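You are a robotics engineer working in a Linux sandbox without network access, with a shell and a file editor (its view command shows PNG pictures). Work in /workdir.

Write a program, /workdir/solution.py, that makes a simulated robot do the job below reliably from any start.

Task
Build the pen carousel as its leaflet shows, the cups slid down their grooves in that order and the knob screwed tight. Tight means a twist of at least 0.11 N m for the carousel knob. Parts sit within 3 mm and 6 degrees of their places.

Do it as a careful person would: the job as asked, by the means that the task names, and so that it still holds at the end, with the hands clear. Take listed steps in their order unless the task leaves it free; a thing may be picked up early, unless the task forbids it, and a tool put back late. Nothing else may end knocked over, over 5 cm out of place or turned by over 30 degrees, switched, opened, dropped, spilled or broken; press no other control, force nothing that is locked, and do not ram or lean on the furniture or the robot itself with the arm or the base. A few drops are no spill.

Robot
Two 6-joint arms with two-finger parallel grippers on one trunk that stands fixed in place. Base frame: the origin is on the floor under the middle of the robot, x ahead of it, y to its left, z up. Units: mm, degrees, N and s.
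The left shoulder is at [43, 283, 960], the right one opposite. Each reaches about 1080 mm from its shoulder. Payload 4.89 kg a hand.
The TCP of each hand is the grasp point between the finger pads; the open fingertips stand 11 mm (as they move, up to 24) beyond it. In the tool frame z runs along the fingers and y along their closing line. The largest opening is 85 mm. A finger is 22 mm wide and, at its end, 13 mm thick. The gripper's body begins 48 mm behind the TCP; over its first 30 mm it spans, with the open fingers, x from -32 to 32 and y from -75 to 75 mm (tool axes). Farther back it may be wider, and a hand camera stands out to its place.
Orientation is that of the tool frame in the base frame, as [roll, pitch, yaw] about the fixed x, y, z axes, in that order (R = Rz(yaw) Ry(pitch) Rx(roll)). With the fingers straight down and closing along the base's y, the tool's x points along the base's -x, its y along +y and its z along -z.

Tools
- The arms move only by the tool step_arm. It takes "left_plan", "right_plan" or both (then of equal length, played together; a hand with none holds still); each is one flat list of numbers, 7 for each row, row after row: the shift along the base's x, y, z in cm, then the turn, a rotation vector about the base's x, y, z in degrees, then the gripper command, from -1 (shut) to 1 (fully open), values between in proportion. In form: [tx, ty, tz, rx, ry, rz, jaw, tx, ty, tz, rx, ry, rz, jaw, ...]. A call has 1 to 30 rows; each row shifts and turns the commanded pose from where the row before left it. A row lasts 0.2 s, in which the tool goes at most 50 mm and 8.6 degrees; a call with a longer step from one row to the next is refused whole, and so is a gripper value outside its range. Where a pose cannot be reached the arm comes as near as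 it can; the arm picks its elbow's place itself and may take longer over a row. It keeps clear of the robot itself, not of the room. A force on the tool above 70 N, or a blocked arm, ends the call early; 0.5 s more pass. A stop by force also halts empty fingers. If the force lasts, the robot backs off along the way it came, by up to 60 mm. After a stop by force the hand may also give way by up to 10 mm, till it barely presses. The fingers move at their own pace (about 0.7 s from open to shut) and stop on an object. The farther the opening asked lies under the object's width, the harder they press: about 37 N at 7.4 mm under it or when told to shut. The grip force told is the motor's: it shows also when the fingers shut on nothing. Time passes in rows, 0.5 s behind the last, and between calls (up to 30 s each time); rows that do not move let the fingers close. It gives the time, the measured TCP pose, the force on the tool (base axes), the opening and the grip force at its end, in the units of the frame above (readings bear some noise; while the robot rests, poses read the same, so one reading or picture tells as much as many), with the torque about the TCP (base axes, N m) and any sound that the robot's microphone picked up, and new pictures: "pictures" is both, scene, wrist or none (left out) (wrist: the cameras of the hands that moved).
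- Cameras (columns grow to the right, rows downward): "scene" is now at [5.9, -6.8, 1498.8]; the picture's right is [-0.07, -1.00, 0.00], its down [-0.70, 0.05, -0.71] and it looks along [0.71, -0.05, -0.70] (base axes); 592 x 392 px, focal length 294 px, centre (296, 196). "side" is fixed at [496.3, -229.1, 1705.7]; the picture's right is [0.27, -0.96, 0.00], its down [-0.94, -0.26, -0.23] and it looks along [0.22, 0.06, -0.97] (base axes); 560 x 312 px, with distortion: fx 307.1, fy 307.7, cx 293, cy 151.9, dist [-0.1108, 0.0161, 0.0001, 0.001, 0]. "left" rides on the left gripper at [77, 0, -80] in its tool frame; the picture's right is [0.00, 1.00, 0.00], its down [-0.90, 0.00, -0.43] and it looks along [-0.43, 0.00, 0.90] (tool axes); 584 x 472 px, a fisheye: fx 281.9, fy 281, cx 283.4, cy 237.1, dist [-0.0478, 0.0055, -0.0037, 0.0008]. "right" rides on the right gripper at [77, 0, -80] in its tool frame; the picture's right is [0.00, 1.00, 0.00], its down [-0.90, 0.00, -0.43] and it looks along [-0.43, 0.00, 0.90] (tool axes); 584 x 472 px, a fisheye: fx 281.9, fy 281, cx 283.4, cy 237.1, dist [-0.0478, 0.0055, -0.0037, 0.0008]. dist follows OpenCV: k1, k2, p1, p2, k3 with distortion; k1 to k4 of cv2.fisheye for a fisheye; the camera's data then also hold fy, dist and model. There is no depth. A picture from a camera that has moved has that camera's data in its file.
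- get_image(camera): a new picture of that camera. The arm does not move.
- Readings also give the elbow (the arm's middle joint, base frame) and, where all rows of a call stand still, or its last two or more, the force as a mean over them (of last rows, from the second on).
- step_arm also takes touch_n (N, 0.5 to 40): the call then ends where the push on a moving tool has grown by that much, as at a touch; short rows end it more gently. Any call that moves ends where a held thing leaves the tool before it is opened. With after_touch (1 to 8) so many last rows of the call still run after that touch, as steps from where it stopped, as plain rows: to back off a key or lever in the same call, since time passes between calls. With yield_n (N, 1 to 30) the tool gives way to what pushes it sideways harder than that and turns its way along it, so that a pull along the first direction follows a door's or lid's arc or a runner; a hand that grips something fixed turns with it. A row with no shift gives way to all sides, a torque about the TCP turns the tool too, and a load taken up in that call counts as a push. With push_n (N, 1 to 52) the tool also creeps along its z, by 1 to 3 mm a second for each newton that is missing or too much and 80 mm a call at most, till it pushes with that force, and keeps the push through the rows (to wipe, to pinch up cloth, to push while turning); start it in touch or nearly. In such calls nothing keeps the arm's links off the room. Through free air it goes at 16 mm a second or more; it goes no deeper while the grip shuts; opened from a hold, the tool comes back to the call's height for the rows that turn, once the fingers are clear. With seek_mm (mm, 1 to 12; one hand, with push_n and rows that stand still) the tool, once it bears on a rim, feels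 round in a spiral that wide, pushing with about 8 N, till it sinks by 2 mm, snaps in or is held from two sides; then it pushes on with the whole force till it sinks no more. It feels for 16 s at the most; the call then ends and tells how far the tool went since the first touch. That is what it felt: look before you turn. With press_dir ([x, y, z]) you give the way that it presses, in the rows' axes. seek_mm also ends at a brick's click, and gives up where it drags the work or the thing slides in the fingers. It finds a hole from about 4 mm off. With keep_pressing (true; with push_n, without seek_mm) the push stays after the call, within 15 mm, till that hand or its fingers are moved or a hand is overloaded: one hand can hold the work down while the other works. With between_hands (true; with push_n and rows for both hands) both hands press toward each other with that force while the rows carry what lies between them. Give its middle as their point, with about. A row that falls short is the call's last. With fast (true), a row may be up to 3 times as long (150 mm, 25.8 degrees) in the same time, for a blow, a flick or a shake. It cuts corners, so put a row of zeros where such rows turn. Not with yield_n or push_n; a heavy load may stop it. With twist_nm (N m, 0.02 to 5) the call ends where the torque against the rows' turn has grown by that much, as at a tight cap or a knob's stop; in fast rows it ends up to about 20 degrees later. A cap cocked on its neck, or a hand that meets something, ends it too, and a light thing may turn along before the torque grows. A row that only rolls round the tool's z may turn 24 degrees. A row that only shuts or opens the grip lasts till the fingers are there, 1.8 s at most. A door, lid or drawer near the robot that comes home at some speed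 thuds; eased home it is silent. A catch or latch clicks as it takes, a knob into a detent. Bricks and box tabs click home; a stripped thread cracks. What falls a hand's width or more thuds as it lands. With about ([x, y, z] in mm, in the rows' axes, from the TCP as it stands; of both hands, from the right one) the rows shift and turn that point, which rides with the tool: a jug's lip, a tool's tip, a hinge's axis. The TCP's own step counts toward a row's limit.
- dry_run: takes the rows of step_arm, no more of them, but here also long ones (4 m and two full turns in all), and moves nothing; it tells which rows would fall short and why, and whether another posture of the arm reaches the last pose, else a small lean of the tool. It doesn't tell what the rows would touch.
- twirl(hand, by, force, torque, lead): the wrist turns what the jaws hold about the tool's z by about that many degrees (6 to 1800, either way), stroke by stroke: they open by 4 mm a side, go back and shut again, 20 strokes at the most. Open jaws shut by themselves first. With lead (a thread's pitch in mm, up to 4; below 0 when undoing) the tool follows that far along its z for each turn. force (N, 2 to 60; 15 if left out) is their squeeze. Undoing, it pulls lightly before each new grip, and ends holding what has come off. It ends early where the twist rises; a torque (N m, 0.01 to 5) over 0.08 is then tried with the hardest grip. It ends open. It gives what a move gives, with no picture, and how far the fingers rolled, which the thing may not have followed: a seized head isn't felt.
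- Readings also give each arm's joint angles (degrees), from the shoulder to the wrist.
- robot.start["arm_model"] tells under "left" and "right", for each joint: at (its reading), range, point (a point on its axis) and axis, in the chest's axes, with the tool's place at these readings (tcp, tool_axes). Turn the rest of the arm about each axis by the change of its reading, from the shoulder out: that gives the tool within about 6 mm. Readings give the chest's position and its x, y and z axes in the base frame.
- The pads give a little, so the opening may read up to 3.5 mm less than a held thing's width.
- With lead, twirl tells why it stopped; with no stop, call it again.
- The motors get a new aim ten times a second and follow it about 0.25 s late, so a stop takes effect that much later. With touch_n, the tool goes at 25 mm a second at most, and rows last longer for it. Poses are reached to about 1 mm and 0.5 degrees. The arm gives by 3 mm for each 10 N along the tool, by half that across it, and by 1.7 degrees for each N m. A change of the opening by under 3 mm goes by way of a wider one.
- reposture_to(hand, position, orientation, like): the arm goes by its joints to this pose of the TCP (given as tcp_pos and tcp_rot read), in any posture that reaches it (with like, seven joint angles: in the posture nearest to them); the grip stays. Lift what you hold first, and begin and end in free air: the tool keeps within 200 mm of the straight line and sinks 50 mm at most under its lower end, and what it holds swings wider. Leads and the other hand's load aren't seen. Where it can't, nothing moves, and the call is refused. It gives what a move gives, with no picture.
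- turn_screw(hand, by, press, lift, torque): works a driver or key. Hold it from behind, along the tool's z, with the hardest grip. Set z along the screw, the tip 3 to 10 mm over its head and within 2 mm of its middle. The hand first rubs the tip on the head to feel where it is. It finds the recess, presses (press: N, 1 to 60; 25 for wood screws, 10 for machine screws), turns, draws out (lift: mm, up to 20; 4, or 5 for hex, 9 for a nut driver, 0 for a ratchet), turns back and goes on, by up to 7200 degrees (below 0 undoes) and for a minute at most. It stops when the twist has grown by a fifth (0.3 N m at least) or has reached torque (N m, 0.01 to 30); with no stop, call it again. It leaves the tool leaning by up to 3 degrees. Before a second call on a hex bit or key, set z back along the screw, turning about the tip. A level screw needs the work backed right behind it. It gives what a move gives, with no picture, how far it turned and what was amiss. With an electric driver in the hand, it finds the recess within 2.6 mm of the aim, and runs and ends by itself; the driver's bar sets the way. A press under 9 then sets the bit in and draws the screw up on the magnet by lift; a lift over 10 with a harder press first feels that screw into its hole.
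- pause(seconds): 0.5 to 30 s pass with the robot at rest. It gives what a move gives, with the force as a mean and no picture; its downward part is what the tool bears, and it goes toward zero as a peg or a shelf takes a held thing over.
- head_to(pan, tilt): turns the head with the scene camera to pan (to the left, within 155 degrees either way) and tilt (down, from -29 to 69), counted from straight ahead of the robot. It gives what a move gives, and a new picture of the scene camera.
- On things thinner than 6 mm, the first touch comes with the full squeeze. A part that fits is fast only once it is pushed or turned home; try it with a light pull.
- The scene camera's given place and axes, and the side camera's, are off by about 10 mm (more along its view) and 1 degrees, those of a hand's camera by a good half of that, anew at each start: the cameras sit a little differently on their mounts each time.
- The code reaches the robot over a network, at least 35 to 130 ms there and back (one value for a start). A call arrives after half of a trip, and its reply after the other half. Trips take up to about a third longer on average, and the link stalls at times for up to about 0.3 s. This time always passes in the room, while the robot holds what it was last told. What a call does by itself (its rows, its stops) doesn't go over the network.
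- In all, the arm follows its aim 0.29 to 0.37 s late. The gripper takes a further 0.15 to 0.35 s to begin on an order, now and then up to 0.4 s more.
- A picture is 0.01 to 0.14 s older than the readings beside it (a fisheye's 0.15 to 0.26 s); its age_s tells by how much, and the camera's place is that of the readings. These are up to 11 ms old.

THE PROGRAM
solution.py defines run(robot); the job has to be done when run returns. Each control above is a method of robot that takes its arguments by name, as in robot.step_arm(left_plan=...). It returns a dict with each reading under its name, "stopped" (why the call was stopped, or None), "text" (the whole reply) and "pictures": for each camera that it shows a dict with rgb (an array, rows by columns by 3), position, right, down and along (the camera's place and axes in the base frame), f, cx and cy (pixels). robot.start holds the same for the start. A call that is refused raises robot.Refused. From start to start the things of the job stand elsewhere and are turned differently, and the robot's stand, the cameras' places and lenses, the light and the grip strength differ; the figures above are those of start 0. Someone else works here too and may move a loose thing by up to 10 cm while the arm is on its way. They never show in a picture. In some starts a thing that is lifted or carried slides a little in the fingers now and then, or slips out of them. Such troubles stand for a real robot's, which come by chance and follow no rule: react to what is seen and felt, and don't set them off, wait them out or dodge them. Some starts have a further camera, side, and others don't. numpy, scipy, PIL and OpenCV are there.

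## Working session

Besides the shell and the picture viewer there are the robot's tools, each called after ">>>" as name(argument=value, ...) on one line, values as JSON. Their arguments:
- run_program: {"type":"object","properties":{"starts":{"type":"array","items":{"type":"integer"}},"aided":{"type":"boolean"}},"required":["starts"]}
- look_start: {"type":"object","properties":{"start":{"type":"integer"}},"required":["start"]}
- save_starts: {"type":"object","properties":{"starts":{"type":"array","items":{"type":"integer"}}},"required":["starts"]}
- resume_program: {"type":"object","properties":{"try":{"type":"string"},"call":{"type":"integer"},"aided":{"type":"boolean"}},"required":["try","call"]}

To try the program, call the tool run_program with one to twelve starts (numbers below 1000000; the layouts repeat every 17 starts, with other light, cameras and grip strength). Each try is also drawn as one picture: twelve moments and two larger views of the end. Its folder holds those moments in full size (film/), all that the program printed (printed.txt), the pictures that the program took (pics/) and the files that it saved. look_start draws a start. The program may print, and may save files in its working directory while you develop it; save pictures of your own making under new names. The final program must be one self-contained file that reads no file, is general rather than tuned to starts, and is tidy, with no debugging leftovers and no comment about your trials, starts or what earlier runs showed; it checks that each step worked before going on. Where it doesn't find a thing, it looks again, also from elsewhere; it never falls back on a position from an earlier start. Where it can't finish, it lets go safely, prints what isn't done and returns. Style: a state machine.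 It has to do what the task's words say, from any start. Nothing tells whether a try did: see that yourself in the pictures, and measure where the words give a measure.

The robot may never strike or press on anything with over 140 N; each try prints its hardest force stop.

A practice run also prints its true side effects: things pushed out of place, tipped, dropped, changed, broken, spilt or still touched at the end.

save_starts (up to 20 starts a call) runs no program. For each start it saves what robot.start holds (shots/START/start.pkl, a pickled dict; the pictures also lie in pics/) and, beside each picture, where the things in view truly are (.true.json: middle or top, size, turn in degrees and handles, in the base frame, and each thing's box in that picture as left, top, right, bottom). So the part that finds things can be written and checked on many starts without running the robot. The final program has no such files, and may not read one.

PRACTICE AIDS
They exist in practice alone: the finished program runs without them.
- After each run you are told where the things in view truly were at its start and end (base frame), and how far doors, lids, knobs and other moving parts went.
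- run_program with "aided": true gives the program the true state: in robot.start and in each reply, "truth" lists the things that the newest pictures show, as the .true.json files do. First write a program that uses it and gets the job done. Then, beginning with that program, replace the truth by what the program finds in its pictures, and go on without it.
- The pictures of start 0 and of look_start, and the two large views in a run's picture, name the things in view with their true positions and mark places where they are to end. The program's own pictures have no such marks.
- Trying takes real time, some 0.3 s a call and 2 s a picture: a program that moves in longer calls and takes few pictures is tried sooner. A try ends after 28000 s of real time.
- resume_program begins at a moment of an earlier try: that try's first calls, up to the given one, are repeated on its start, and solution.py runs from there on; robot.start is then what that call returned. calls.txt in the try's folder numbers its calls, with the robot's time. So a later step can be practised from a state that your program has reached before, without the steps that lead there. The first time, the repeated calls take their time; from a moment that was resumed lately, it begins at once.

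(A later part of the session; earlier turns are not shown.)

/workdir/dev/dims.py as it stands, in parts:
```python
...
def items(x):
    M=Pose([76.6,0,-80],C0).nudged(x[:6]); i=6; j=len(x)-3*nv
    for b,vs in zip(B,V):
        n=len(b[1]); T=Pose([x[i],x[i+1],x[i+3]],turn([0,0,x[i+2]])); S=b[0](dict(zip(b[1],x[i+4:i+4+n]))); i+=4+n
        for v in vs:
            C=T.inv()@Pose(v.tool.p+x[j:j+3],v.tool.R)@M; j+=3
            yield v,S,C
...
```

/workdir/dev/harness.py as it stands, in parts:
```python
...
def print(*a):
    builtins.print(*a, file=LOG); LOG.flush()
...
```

>>> run_program(starts=[221,222,223,224,225,226,227,228,229,230,231,232], aided=false)

```text
start 221: the program ran to its end; ended at 687 s after 303 calls; force stops 0; side effects: none; picture: runs/035_start221/film.png
truly, at the start (base frame, mm): carousel foot middle [734.0, -96.0, 805.0], turned -98.0 degrees; bearing ring middle [623.0, 72.0, 734.0], turned -10.0 degrees; carousel turntable middle [804.0, 123.0, 786.0], turned -73.0 degrees; red pen cup middle [725.0, -291.0, 780.0], turned -96.0 degrees; yellow pen cup middle [849.0, -241.0, 774.0], turned 151.0 degrees; teal pen cup middle [904.0, -85.0, 768.0], turned 76.0 degrees; blue pen cup middle [639.0, -237.0, 762.0], turned -132.0 degrees; carousel knob middle [654.0, 199.0, 743.0], turned 172.0 degrees; teal washi tape roll middle [670.0, 300.0, 742.0], turned -90.0 degrees; yellow washi tape roll middle [780.0, 305.0, 737.0], turned -90.0 degrees; tape stand middle [710.0, 430.0, 761.0], turned -90.0 degrees; pink washi tape roll middle [860.0, 390.0, 737.0], turned -90.0 degrees; tape spindle middle [730.0, 570.0, 783.0], turned -90.0 degrees; blue washi tape roll middle [860.0, 475.0, 740.0], turned -90.0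 degrees
truly, at the end (base frame, mm): carousel foot middle [734.0, -95.0, 805.0], turned -101.0 degrees; bearing ring middle [734.0, -96.0, 750.0], turned -24.0 degrees; carousel turntable middle [733.0, -95.0, 811.0], turned -95.0 degrees; red pen cup middle [729.0, -144.0, 810.0], turned -95.0 degrees; yellow pen cup middle [782.0, -99.0, 804.0], turned -4.0 degrees; teal pen cup middle [737.0, -47.0, 798.0], turned 85.0 degrees; blue pen cup middle [685.0, -92.0, 792.0], turned 175.0 degrees; carousel knob middle [734.0, -95.0, 881.0], turned 2.0 degrees; tape spindle middle [730.0, 570.0, 783.0], turned -90.0 degrees; tape stand middle [710.0, 430.0, 761.0], turned -90.0 degrees; teal washi tape roll middle [670.0, 300.0, 742.0], turned -90.0 degrees
The ring is in its place.
The turntable is in its place.
The red cup is in its place.
The yellow cup is in its place.
The teal cup is in its place.
The blue cup is in its place.
The carousel is built and its knob is tight.

start 222: the program ran to its end; ended at 689 s after 291 calls; force stops 0; side effects: none; picture: runs/035_start222/film.png
truly, at the start (base frame, mm): carousel foot middle [753.0, -26.0, 805.0], turned -94.0 degrees; bearing ring middle [617.0, -29.0, 734.0], turned 50.0 degrees; carousel turntable middle [833.0, 172.0, 786.0], turned -89.0 degrees; red pen cup middle [662.0, -270.0, 780.0], turned 118.0 degrees; yellow pen cup middle [639.0, -178.0, 774.0], turned 109.0 degrees; teal pen cup middle [804.0, -166.0, 768.0], turned 174.0 degrees; blue pen cup middle [892.0, -335.0, 762.0], turned -179.0 degrees; carousel knob middle [694.0, 158.0, 743.0], turned -102.0 degrees; teal washi tape roll middle [670.0, 300.0, 742.0], turned -90.0 degrees; yellow washi tape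 roll middle [780.0, 305.0, 737.0], turned -90.0 degrees; tape stand middle [710.0, 430.0, 761.0], turned -90.0 degrees; pink washi tape roll middle [860.0, 390.0, 737.0], turned -90.0 degrees; tape spindle middle [730.0, 570.0, 783.0], turned -90.0 degrees; blue washi tape roll middle [860.0, 475.0, 740.0], turned -90.0 degrees
truly, at the end (base frame, mm): carousel foot middle [753.0, -27.0, 805.0], turned -94.0 degrees; bearing ring middle [753.0, -27.0, 750.0], turned 47.0 degrees; carousel turntable middle [753.0, -27.0, 811.0], turned -111.0 degrees; red pen cup middle [771.0, 18.0, 810.0], turned 69.0 degrees; yellow pen cup middle [708.0, -10.0, 804.0], turned 159.0 degrees; teal pen cup middle [736.0, -73.0, 798.0], turned -110.0 degrees; blue pen cup middle [799.0, -44.0, 792.0], turned -19.0 degrees; carousel knob middle [753.0, -27.0, 881.0], turned -120.0 degrees; tape spindle middle [730.0, 570.0, 783.0], turned -90.0 degrees; tape stand middle [710.0, 430.0, 761.0], turned -90.0 degrees; teal washi tape roll middle [670.0, 300.0, 742.0], turned -90.0 degrees
The ring is in its place.
The turntable is in its place.
The red cup is in its place.
The yellow cup is in its place.
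The teal cup is in its place.
The blue cup is in its place.
The carousel is built and its knob is tight.

start 223: the program ran to its end; ended at 759 s after 338 calls; force stops 0; side effects: none; picture: runs/035_start223/film.png
truly, at the start (base frame, mm): carousel foot middle [757.0, -63.0, 805.0], turned -87.0 degrees; bearing ring middle [768.0, -205.0, 734.0], turned -56.0 degrees; carousel turntable middle [821.0, 136.0, 786.0], turned -72.0 degrees; red pen cup middle [669.0, -271.0, 780.0], turned 169.0 degrees; yellow pen cup middle [644.0, -190.0, 774.0], turned -94.0 degrees; teal pen cup middle [910.0, -135.0, 768.0], turned -108.0 degrees; blue pen cup middle [834.0, -301.0, 762.0], turned 10.0 degrees; carousel knob middle [682.0, 63.0, 743.0], turned 87.0 degrees; teal washi tape roll middle [670.0, 300.0, 742.0], turned -90.0 degrees; yellow washi tape roll middle [780.0, 305.0, 737.0], turned -90.0 degrees; tape stand middle [710.0, 430.0, 761.0], turned -90.0 degrees
truly, at the end (base frame, mm): carousel foot middle [757.0, -63.0, 805.0], turned -92.0 degrees; bearing ring middle [757.0, -63.0, 750.0], turned -40.0 degrees; carousel turntable middle [757.0, -63.0, 811.0], turned -94.0 degrees; red pen cup middle [761.0, -16.0, 810.0], turned 86.0 degrees; yellow pen cup middle [709.0, -61.0, 804.0], turned 176.0 degrees; teal pen cup middle [755.0, -112.0, 798.0], turned -93.0 degrees; blue pen cup middle [806.0, -67.0, 792.0], turned -4.0 degrees; carousel knob middle [757.0, -63.0, 881.0], turned 102.0 degrees; tape spindle middle [730.0, 570.0, 783.0], turned -90.0 degrees; tape stand middle [710.0, 430.0, 761.0], turned -90.0 degrees; teal washi tape roll middle [670.0, 300.0, 742.0], turned -90.0 degrees
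The ring is in its place.
The turntable is in its place.
The red cup is in its place.
The yellow cup is in its place.
The teal cup is not where it was.
The teal cup is in its place.
The blue cup is in its place.
The carousel is built and its knob is tight.

start 224: the program ran to its end; ended at 666 s after 294 calls; force stops 0; side effects: none; picture: runs/035_start224/film.png
truly, at the start (base frame, mm): carousel foot middle [730.0, -60.0, 805.0], turned -90.0 degrees; bearing ring middle [650.0, 62.0, 734.0], turned -102.0 degrees; carousel turntable middle [794.0, 136.0, 786.0], turned -87.0 degrees; red pen cup middle [745.0, -305.0, 780.0], turned 29.0 degrees; yellow pen cup middle [736.0, -195.0, 774.0], turned -98.0 degrees; teal pen cup middle [848.0, -152.0, 768.0], turned -10.0 degrees; blue pen cup middle [647.0, -297.0, 762.0], turned -112.0 degrees; carousel knob middle [850.0, -27.0, 743.0], turned -13.0 degrees; teal washi tape roll middle [670.0, 300.0, 742.0], turned -90.0 degrees; yellow washi tape roll middle [780.0, 305.0, 737.0], turned -90.0 degrees; tape stand middle [710.0, 430.0, 761.0], turned -90.0 degrees; pink washi tape roll middle [860.0, 390.0, 737.0], turned -90.0 degrees
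truly, at the end (base frame, mm): carousel foot middle [730.0, -60.0, 805.0], turned -90.0 degrees; bearing ring middle [730.0, -59.0, 750.0], turned -91.0 degrees; carousel turntable middle [730.0, -60.0, 811.0], turned -118.0 degrees; red pen cup middle [753.0, -17.0, 810.0], turned 62.0 degrees; yellow pen cup middle [687.0, -38.0, 804.0], turned 152.0 degrees; teal pen cup middle [708.0, -103.0, 798.0], turned -118.0 degrees; blue pen cup middle [773.0, -83.0, 792.0], turned -28.0 degrees; carousel knob middle [730.0, -60.0, 881.0], turned -25.0 degrees; tape spindle middle [730.0, 570.0, 783.0], turned -90.0 degrees; tape stand middle [710.0, 430.0, 761.0], turned -90.0 degrees; teal washi tape roll middle [670.0, 300.0, 742.0], turned -90.0 degrees
The ring is in its place.
The turntable is in its place.
The red cup is in its place.
The yellow cup is in its place.
The teal cup is in its place.
The blue cup is in its place.
The carousel is built and its knob is tight.

start 225: the program ran to its end; ended at 632 s after 287 calls; force stops 0; side effects: none; picture: runs/035_start225/film.png
truly, at the start (base frame, mm): carousel foot middle [709.0, -62.0, 805.0], turned -86.0 degrees; bearing ring middle [892.0, -99.0, 734.0], turned 97.0 degrees; carousel turntable middle [751.0, 125.0, 786.0], turned -95.0 degrees; red pen cup middle [665.0, -233.0, 780.0], turned 69.0 degrees; yellow pen cup middle [764.0, -247.0, 774.0], turned -77.0 degrees; teal pen cup middle [834.0, -352.0, 768.0], turned 75.0 degrees; blue pen cup middle [856.0, -186.0, 762.0], turned 7.0 degrees; carousel knob middle [878.0, 86.0, 743.0], turned 51.0 degrees; teal washi tape roll middle [670.0, 300.0, 742.0], turned -90.0 degrees; yellow washi tape roll middle [780.0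, 305.0, 737.0], turned -90.0 degrees
truly, at the end (base frame, mm): carousel foot middle [708.0, -62.0, 805.0], turned -88.0 degrees; bearing ring middle [709.0, -62.0, 750.0], turned 58.0 degrees; carousel turntable middle [708.0, -62.0, 811.0], turned -124.0 degrees; red pen cup middle [734.0, -22.0, 810.0], turned 57.0 degrees; yellow pen cup middle [668.0, -35.0, 804.0], turned 145.0 degrees; teal pen cup middle [682.0, -103.0, 798.0], turned -122.0 degrees; blue pen cup middle [749.0, -88.0, 792.0], turned -33.0 degrees; carousel knob middle [708.0, -62.0, 881.0], turned 32.0 degrees; tape spindle middle [730.0, 570.0, 783.0], turned -90.0 degrees; tape stand middle [710.0, 430.0, 761.0], turned -90.0 degrees; teal washi tape roll middle [670.0, 300.0, 742.0], turned -90.0 degrees
The ring is in its place.
The turntable is in its place.
The red cup is in its place.
The yellow cup is in its place.
The teal cup is in its place.
The blue cup is in its place.
The carousel is built and its knob is tight.

start 226: the program ran to its end; ended at 644 s after 289 calls; force stops 0; side effects: none; picture: runs/035_start226/film.png
truly, at the start (base frame, mm): carousel foot middle [765.0, -78.0, 805.0], turned -105.0 degrees; bearing ring middle [619.0, 23.0, 734.0], turned 37.0 degrees; carousel turntable middle [782.0, 121.0, 786.0], turned -98.0 degrees; red pen cup middle [791.0, -388.0, 780.0], turned 141.0 degrees; yellow pen cup middle [898.0, -248.0, 774.0], turned 34.0 degrees; teal pen cup middle [790.0, -264.0, 768.0], turned -155.0 degrees; blue pen cup middle [683.0, -212.0, 762.0], turned 177.0 degrees; carousel knob middle [593.0, 218.0, 743.0], turned 59.0 degrees; teal washi tape roll middle [670.0, 300.0, 742.0], turned -90.0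 degrees; yellow washi tape roll middle [780.0, 305.0, 737.0], turned -90.0 degrees; tape stand middle [710.0, 430.0, 761.0], turned -90.0 degrees
truly, at the end (base frame, mm): carousel foot middle [765.0, -78.0, 805.0], turned -106.0 degrees; bearing ring middle [765.0, -78.0, 750.0], turned 28.0 degrees; carousel turntable middle [765.0, -78.0, 811.0], turned -121.0 degrees; red pen cup middle [790.0, -37.0, 810.0], turned 60.0 degrees; yellow pen cup middle [724.0, -54.0, 804.0], turned 149.0 degrees; teal pen cup middle [739.0, -120.0, 798.0], turned -123.0 degrees; blue pen cup middle [807.0, -102.0, 792.0], turned -30.0 degrees; carousel knob middle [765.0, -78.0, 881.0], turned 33.0 degrees; tape spindle middle [730.0, 570.0, 783.0], turned -90.0 degrees; tape stand middle [710.0, 430.0, 761.0], turned -90.0 degrees; teal washi tape roll middle [670.0, 300.0, 742.0], turned -90.0 degrees
carry: stopped in row 1 (right hand): the held thing left the tool; the commanded pose is now the measured one
The ring is in its place.
The turntable is in its place.
The red cup is in its place.
The yellow cup is in its place.
The teal cup is in its place.
The blue cup is in its place.
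The carousel is built and its knob is tight.

start 227: the program ran to its end; ended at 752 s after 339 calls; force stops 0; side effects: none; picture: runs/035_start227/film.png
truly, at the start (base frame, mm): carousel foot middle [842.0, -115.0, 805.0], turned -90.0 degrees; bearing ring middle [726.0, 42.0, 734.0], turned 86.0 degrees; carousel turntable middle [918.0, 68.0, 786.0], turned -85.0 degrees; red pen cup middle [791.0, -375.0, 780.0], turned 133.0 degrees; yellow pen cup middle [712.0, -117.0, 774.0], turned -172.0 degrees; teal pen cup middle [895.0, -256.0, 768.0], turned -159.0 degrees; blue pen cup middle [800.0, -254.0, 762.0], turned -111.0 degrees; carousel knob middle [797.0, 118.0, 743.0], turned 96.0 degrees; teal washi tape roll middle [770.0, 250.0, 742.0], turned -90.0 degrees
truly, at the end (base frame, mm): carousel foot middle [815.0, -103.0, 805.0], turned -104.0 degrees; bearing ring middle [816.0, -103.0, 750.0], turned 76.0 degrees; carousel turntable middle [815.0, -103.0, 811.0], turned -119.0 degrees; red pen cup middle [839.0, -61.0, 810.0], turned 61.0 degrees; yellow pen cup middle [773.0, -80.0, 804.0], turned 151.0 degrees; teal pen cup middle [792.0, -145.0, 798.0], turned -119.0 degrees; blue pen cup middle [858.0, -126.0, 792.0], turned -29.0 degrees; carousel knob middle [815.0, -103.0, 881.0], turned 69.0 degrees
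The ring is in its place.
The turntable is in its place.
The red cup is in its place.
The yellow cup is in its place.
The teal cup is in its place.
The blue cup is in its place.
The carousel is built and its knob is tight.

start 228: the program ran to its end; ended at 671 s after 291 calls; force stops 0; side effects: none; picture: runs/035_start228/film.png
truly, at the start (base frame, mm): carousel foot middle [742.0, -74.0, 805.0], turned -91.0 degrees; bearing ring middle [849.0, -10.0, 734.0], turned 91.0 degrees; carousel turntable middle [795.0, 143.0, 786.0], turned 64.0 degrees; red pen cup middle [823.0, -341.0, 780.0], turned -112.0 degrees; yellow pen cup middle [718.0, -216.0, 774.0], turned -9.0 degrees; teal pen cup middle [889.0, -159.0, 768.0], turned 133.0 degrees; blue pen cup middle [612.0, -5.0, 762.0], turned 83.0 degrees; carousel knob middle [641.0, 213.0, 743.0], turned -39.0 degrees; teal washi tape roll middle [670.0, 300.0, 742.0], turned -90.0 degrees; yellow washi tape roll middle [780.0, 305.0, 737.0], turned -90.0 degrees; tape stand middle [710.0, 430.0, 761.0], turned -90.0 degrees
truly, at the end (base frame, mm): carousel foot middle [742.0, -73.0, 805.0], turned -91.0 degrees; bearing ring middle [742.0, -73.0, 750.0], turned 90.0 degrees; carousel turntable middle [742.0, -74.0, 811.0], turned 45.0 degrees; red pen cup middle [777.0, -107.0, 810.0], turned -45.0 degrees; yellow pen cup middle [776.0, -39.0, 804.0], turned 45.0 degrees; teal pen cup middle [709.0, -39.0, 798.0], turned 135.0 degrees; blue pen cup middle [709.0, -108.0, 792.0], turned -135.0 degrees; carousel knob middle [742.0, -73.0, 881.0], turned -53.0 degrees; tape spindle middle [730.0, 570.0, 783.0], turned -90.0 degrees; tape stand middle [710.0, 430.0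, 761.0], turned -90.0 degrees; teal washi tape roll middle [670.0, 300.0, 742.0], turned -90.0 degrees
The ring is in its place.
The turntable is in its place.
The red cup is in its place.
The yellow cup is in its place.
The teal cup is in its place.
The blue cup is in its place.
The carousel is built and its knob is tight.

start 229: the program ran to its end; ended at 744 s after 339 calls; force stops 0; side effects: none; picture: runs/035_start229/film.png
truly, at the start (base frame, mm): carousel foot middle [839.0, -121.0, 805.0], turned 56.0 degrees; bearing ring middle [636.0, -55.0, 734.0], turned 85.0 degrees; carousel turntable middle [841.0, 130.0, 786.0], turned -180.0 degrees; red pen cup middle [800.0, -279.0, 780.0], turned -41.0 degrees; yellow pen cup middle [664.0, -208.0, 774.0], turned -49.0 degrees; teal pen cup middle [900.0, -453.0, 768.0], turned 68.0 degrees; blue pen cup middle [744.0, -417.0, 762.0], turned -102.0 degrees; carousel knob middle [625.0, 52.0, 743.0], turned 110.0 degrees; teal washi tape roll middle [670.0, 250.0, 742.0], turned -90.0 degrees; yellow washi tape roll middle [780.0, 255.0, 737.0], turned -90.0 degrees; tape stand middle [710.0, 380.0, 761.0], turned -90.0 degrees; pink washi tape roll middle [860.0, 340.0, 737.0], turned -90.0 degrees; blue washi tape roll middle [860.0, 425.0, 740.0], turned -90.0 degrees; tape spindle middle [730.0, 520.0, 783.0], turned -90.0 degrees; tape stand leaflet middle [1039.0, 380.0, 863.0], turned -90.0 degrees; spindle cap middle [850.0, 510.0, 739.0], turned -90.0 degrees
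truly, at the end (base frame, mm): carousel foot middle [830.0, -127.0, 805.0], turned 44.0 degrees; bearing ring middle [830.0, -126.0, 750.0], turned 78.0 degrees; carousel turntable middle [830.0, -126.0, 811.0], turned 20.0 degrees; red pen cup middle [846.0, -172.0, 810.0], turned -70.0 degrees; yellow pen cup middle [875.0, -110.0, 804.0], turned 20.0 degrees; teal pen cup middle [813.0, -80.0, 798.0], turned 109.0 degrees; blue pen cup middle [784.0, -142.0, 792.0], turned -160.0 degrees; carousel knob middle [830.0, -127.0, 881.0], turned 83.0 degrees; tape spindle middle [730.0, 520.0, 783.0], turned -90.0 degrees; tape stand middle [710.0, 380.0, 761.0], turned -90.0 degrees
The ring is in its place.
The turntable is in its place.
The red cup is in its place.
The yellow cup is in its place.
carry: the teal cup does not sit in the fingers as it did
The teal cup is in its place.
The blue cup is in its place.
The carousel is built and its knob is tight.

start 230: the program ran to its end; ended at 685 s after 299 calls; force stops 0; side effects: none; picture: runs/035_start230/film.png
truly, at the start (base frame, mm): carousel foot middle [749.0, -46.0, 805.0], turned -80.0 degrees; bearing ring middle [628.0, 76.0, 734.0], turned -78.0 degrees; carousel turntable middle [798.0, 149.0, 786.0], turned -96.0 degrees; red pen cup middle [881.0, -9.0, 780.0], turned -48.0 degrees; yellow pen cup middle [787.0, -333.0, 774.0], turned 29.0 degrees; teal pen cup middle [655.0, -261.0, 768.0], turned -99.0 degrees; blue pen cup middle [835.0, -217.0, 762.0], turned 79.0 degrees; carousel knob middle [665.0, 210.0, 743.0], turned -113.0 degrees; teal washi tape roll middle [670.0, 300.0, 742.0], turned -90.0 degrees; yellow washi tape roll middle [780.0, 305.0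, 737.0], turned -90.0 degrees; tape stand middle [710.0, 430.0, 761.0], turned -90.0 degrees; pink washi tape roll middle [860.0, 390.0, 737.0], turned -90.0 degrees; blue washi tape roll middle [860.0, 475.0, 740.0], turned -90.0 degrees
truly, at the end (base frame, mm): carousel foot middle [749.0, -46.0, 805.0], turned -80.0 degrees; bearing ring middle [749.0, -46.0, 750.0], turned -102.0 degrees; carousel turntable middle [749.0, -46.0, 811.0], turned -107.0 degrees; red pen cup middle [795.0, -60.0, 810.0], turned -17.0 degrees; yellow pen cup middle [763.0, 1.0, 804.0], turned 74.0 degrees; teal pen cup middle [703.0, -32.0, 798.0], turned 163.0 degrees; blue pen cup middle [735.0, -92.0, 792.0], turned -107.0 degrees; carousel knob middle [749.0, -46.0, 881.0], turned -118.0 degrees; tape spindle middle [730.0, 570.0, 783.0], turned -90.0 degrees; tape stand middle [710.0, 430.0, 761.0], turned -90.0 degrees; teal washi tape roll middle [670.0, 300.0, 742.0], turned -90.0 degrees
The ring is in its place.
The turntable is not where it was.
The turntable is in its place.
The red cup is in its place.
The yellow cup is in its place.
The teal cup is in its place.
The blue cup is in its place.
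The carousel is built and its knob is tight.

start 231: the program ran to its end; ended at 655 s after 302 calls; force stops 0; side effects: none; picture: runs/035_start231/film.png
truly, at the start (base frame, mm): carousel foot middle [845.0, -143.0, 805.0], turned -67.0 degrees; bearing ring middle [637.0, 21.0, 734.0], turned 153.0 degrees; carousel turntable middle [782.0, 84.0, 786.0], turned -74.0 degrees; red pen cup middle [837.0, -307.0, 780.0], turned -60.0 degrees; yellow pen cup middle [627.0, 129.0, 774.0], turned 10.0 degrees; teal pen cup middle [674.0, -198.0, 768.0], turned 72.0 degrees; blue pen cup middle [691.0, -302.0, 762.0], turned 156.0 degrees; carousel knob middle [640.0, 223.0, 743.0], turned -158.0 degrees; teal washi tape roll middle [670.0, 300.0, 742.0], turned -90.0 degrees; yellow washi tape roll middle [780.0, 305.0, 737.0], turned -90.0 degrees; tape stand middle [710.0, 430.0, 761.0], turned -90.0 degrees; pink washi tape roll middle [860.0, 390.0, 737.0], turned -90.0 degrees; tape spindle middle [730.0, 570.0, 783.0], turned -90.0 degrees
truly, at the end (base frame, mm): carousel foot middle [826.0, -139.0, 805.0], turned -73.0 degrees; bearing ring middle [826.0, -139.0, 750.0], turned 141.0 degrees; carousel turntable middle [826.0, -138.0, 811.0], turned -95.0 degrees; red pen cup middle [822.0, -186.0, 810.0], turned -95.0 degrees; yellow pen cup middle [874.0, -142.0, 804.0], turned -5.0 degrees; teal pen cup middle [830.0, -90.0, 798.0], turned 85.0 degrees; blue pen cup middle [778.0, -134.0, 792.0], turned 176.0 degrees; carousel knob middle [826.0, -139.0, 881.0], turned 169.0 degrees; tape spindle middle [730.0, 570.0, 783.0], turned -90.0 degrees; tape stand middle [710.0, 430.0, 761.0], turned -90.0 degrees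; teal washi tape roll middle [670.0, 300.0, 742.0], turned -90.0 degrees
The ring is in its place.
The turntable is in its place.
The red cup is in its place.
The yellow cup is in its place.
The teal cup is in its place.
The blue cup is in its place.
The carousel is built and its knob is tight.

start 232: the program ran to its end; ended at 700 s after 285 calls; force stops 0; side effects: none; picture: runs/035_start232/film.png
truly, at the start (base frame, mm): carousel foot middle [662.0, -70.0, 805.0], turned 33.0 degrees; bearing ring middle [717.0, -249.0, 734.0], turned -177.0 degrees; carousel turntable middle [813.0, 151.0, 786.0], turned -158.0 degrees; red pen cup middle [829.0, -117.0, 780.0], turned -110.0 degrees; yellow pen cup middle [903.0, -224.0, 774.0], turned 104.0 degrees; teal pen cup middle [805.0, -310.0, 768.0], turned -131.0 degrees; blue pen cup middle [641.0, -254.0, 762.0], turned 120.0 degrees; carousel knob middle [665.0, 179.0, 743.0], turned -122.0 degrees; teal washi tape roll middle [670.0, 300.0, 742.0], turned -90.0 degrees; yellow washi tape roll middle [780.0, 305.0, 737.0], turned -90.0 degrees; tape stand middle [710.0, 430.0, 761.0], turned -90.0 degrees; pink washi tape roll middle [860.0, 390.0, 737.0], turned -90.0 degrees; tape spindle middle [730.0, 570.0, 783.0], turned -90.0 degrees; blue washi tape roll middle [860.0, 475.0, 740.0], turned -90.0 degrees
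truly, at the end (base frame, mm): carousel foot middle [662.0, -70.0, 805.0], turned 25.0 degrees; bearing ring middle [662.0, -70.0, 750.0], turned 141.0 degrees; carousel turntable middle [662.0, -70.0, 811.0], turned 173.0 degrees; red pen cup middle [656.0, -117.0, 810.0], turned -97.0 degrees; yellow pen cup middle [710.0, -77.0, 804.0], turned -9.0 degrees; teal pen cup middle [668.0, -22.0, 798.0], turned 83.0 degrees; blue pen cup middle [614.0, -64.0, 792.0], turned 173.0 degrees; carousel knob middle [662.0, -70.0, 881.0], turned -146.0 degrees; tape spindle middle [730.0, 570.0, 783.0], turned -90.0 degrees; tape stand middle [710.0, 430.0, 761.0], turned -90.0 degrees; teal washi tape roll middle [670.0, 300.0, 742.0], turned -90.0 degrees
The ring is in its place.
The turntable is in its place.
The red cup is in its place.
The yellow cup is in its place.
The teal cup is in its place.
The blue cup is in its place.
The carousel is built and its knob is tight.
```

```bash
cd /workdir && md5sum solution.py && ls runs/035_start226 runs/035_start226/film && for d in runs/035_start2*; do echo "$d: $(grep -c twirl $d/calls.txt) twirls; last: $(grep twirl $d/calls.txt | tail -1 | cut -c1-260)"; done; cat > dev/check035.py <<'E'
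import numpy as np
# start: turntable (x, y, yaw), then red, yellow, teal, blue (x, y, z, yaw), from the run's reply
D = {221:[(733,-95,-95),(729,-144,810,-95),(782,-99,804,-4),(737,-47,798,85),(685,-92,792,175)],
222:[(753,-27,-111),(771,18,810,69),(708,-10,804,159),(736,-73,798,-110),(799,-44,792,-19)],
223:[(757,-63,-94),(761,-16,810,86),(709,-61,804,176),(755,-112,798,-93),(806,-67,792,-4)],
224:[(730,-60,-118),(753,-17,810,62),(687,-38,804,152),(708,-103,798,-118),(773,-83,792,-28)],
225:[(708,-62,-124),(734,-22,810,57),(668,-35,804,145),(682,-103,798,-122),(749,-88,792,-33)],
226:[(765,-78,-121),(790,-37,810,60),(724,-54,804,149),(739,-120,798,-123),(807,-102,792,-30)],
227:[(815,-103,-119),(839,-61,810,61),(773,-80,804,151),(792,-145,798,-119),(858,-126,792,-29)],
228:[(742,-74,45),(777,-107,810,-45),(776,-39,804,45),(709,-39,798,135),(709,-108,792,-135)],
229:[(830,-126,20),(846,-172,810,-70),(875,-110,804,20),(813,-80,798,109),(784,-142,792,-160)],
230:[(749,-46,-107),(795,-60,810,-17),(763,1,804,74),(703,-32,798,163),(735,-92,792,-107)],
231:[(826,-138,-95),(822,-186,810,-95),(874,-142,804,-5),(830,-90,798,85),(778,-134,792,176)],
232:[(662,-70,173),(656,-117,810,-97),(710,-77,804,-9),(668,-22,798,83),(614,-64,792,173)]}
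for s,(t,*cups) in D.items():
    a0 = t[2] + 90*round((cups[0][3]-t[2])/90); dp=[]; da=[]
    for k,c in enumerate(cups):
        a=np.radians(a0+90*k); dp.append(np.hypot(c[0]-t[0]-48*np.cos(a), c[1]-t[1]-48*np.sin(a))); da.append(abs((c[3]-a0-90*k+180)%360-180))
    print(s, 'max mm %.1f max deg %.0f'%(max(dp),max(da)))
E
python3 dev/check035.py
```

```text
f809a2d27493c7216adc3a3abc4b4c38  solution.py
runs/035_start226:
calls.txt
film
film.png
pics
printed.txt
solution.py

runs/035_start226/film:
00_0s.png
01_22s.png
02_46s.png
03_95s.png
04_122s.png
05_156s.png
06_187s.png
07_235s.png
08_292s.png
09_365s.png
10_461s.png
11_644s.png
runs/035_start221: 3 twirls; last: 298 678.8 s twirl
runs/035_start222: 3 twirls; last: 286 679.8 s twirl
runs/035_start223: 3 twirls; last: 333 750.1 s twirl
runs/035_start224: 3 twirls; last: 286 655.2 s twirl
runs/035_start225: 3 twirls; last: 282 623.8 s twirl
runs/035_start226: 3 twirls; last: 284 636.0 s twirl
runs/035_start227: 3 twirls; last: 334 743.2 s twirl
runs/035_start228: 3 twirls; last: 286 661.8 s twirl
runs/035_start229: 3 twirls; last: 334 735.5 s twirl
runs/035_start230: 3 twirls; last: 294 677.1 s twirl
runs/035_start231: 3 twirls; last: 297 647.4 s twirl
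runs/035_start232: 3 twirls; last: 280 691.2 s twirl
221 max mm 1.2 max deg 1
222 max mm 1.2 max deg 2
223 max mm 1.8 max deg 1
224 max mm 0.8 max deg 0
225 max mm 1.5 max deg 2
226 max mm 1.5 max deg 2
227 max mm 1.1 max deg 0
228 max mm 1.4 max deg 0
229 max mm 1.1 max deg 1
230 max mm 1.1 max deg 1
231 max mm 0.3 max deg 1
232 max mm 1.2 max deg 2
```

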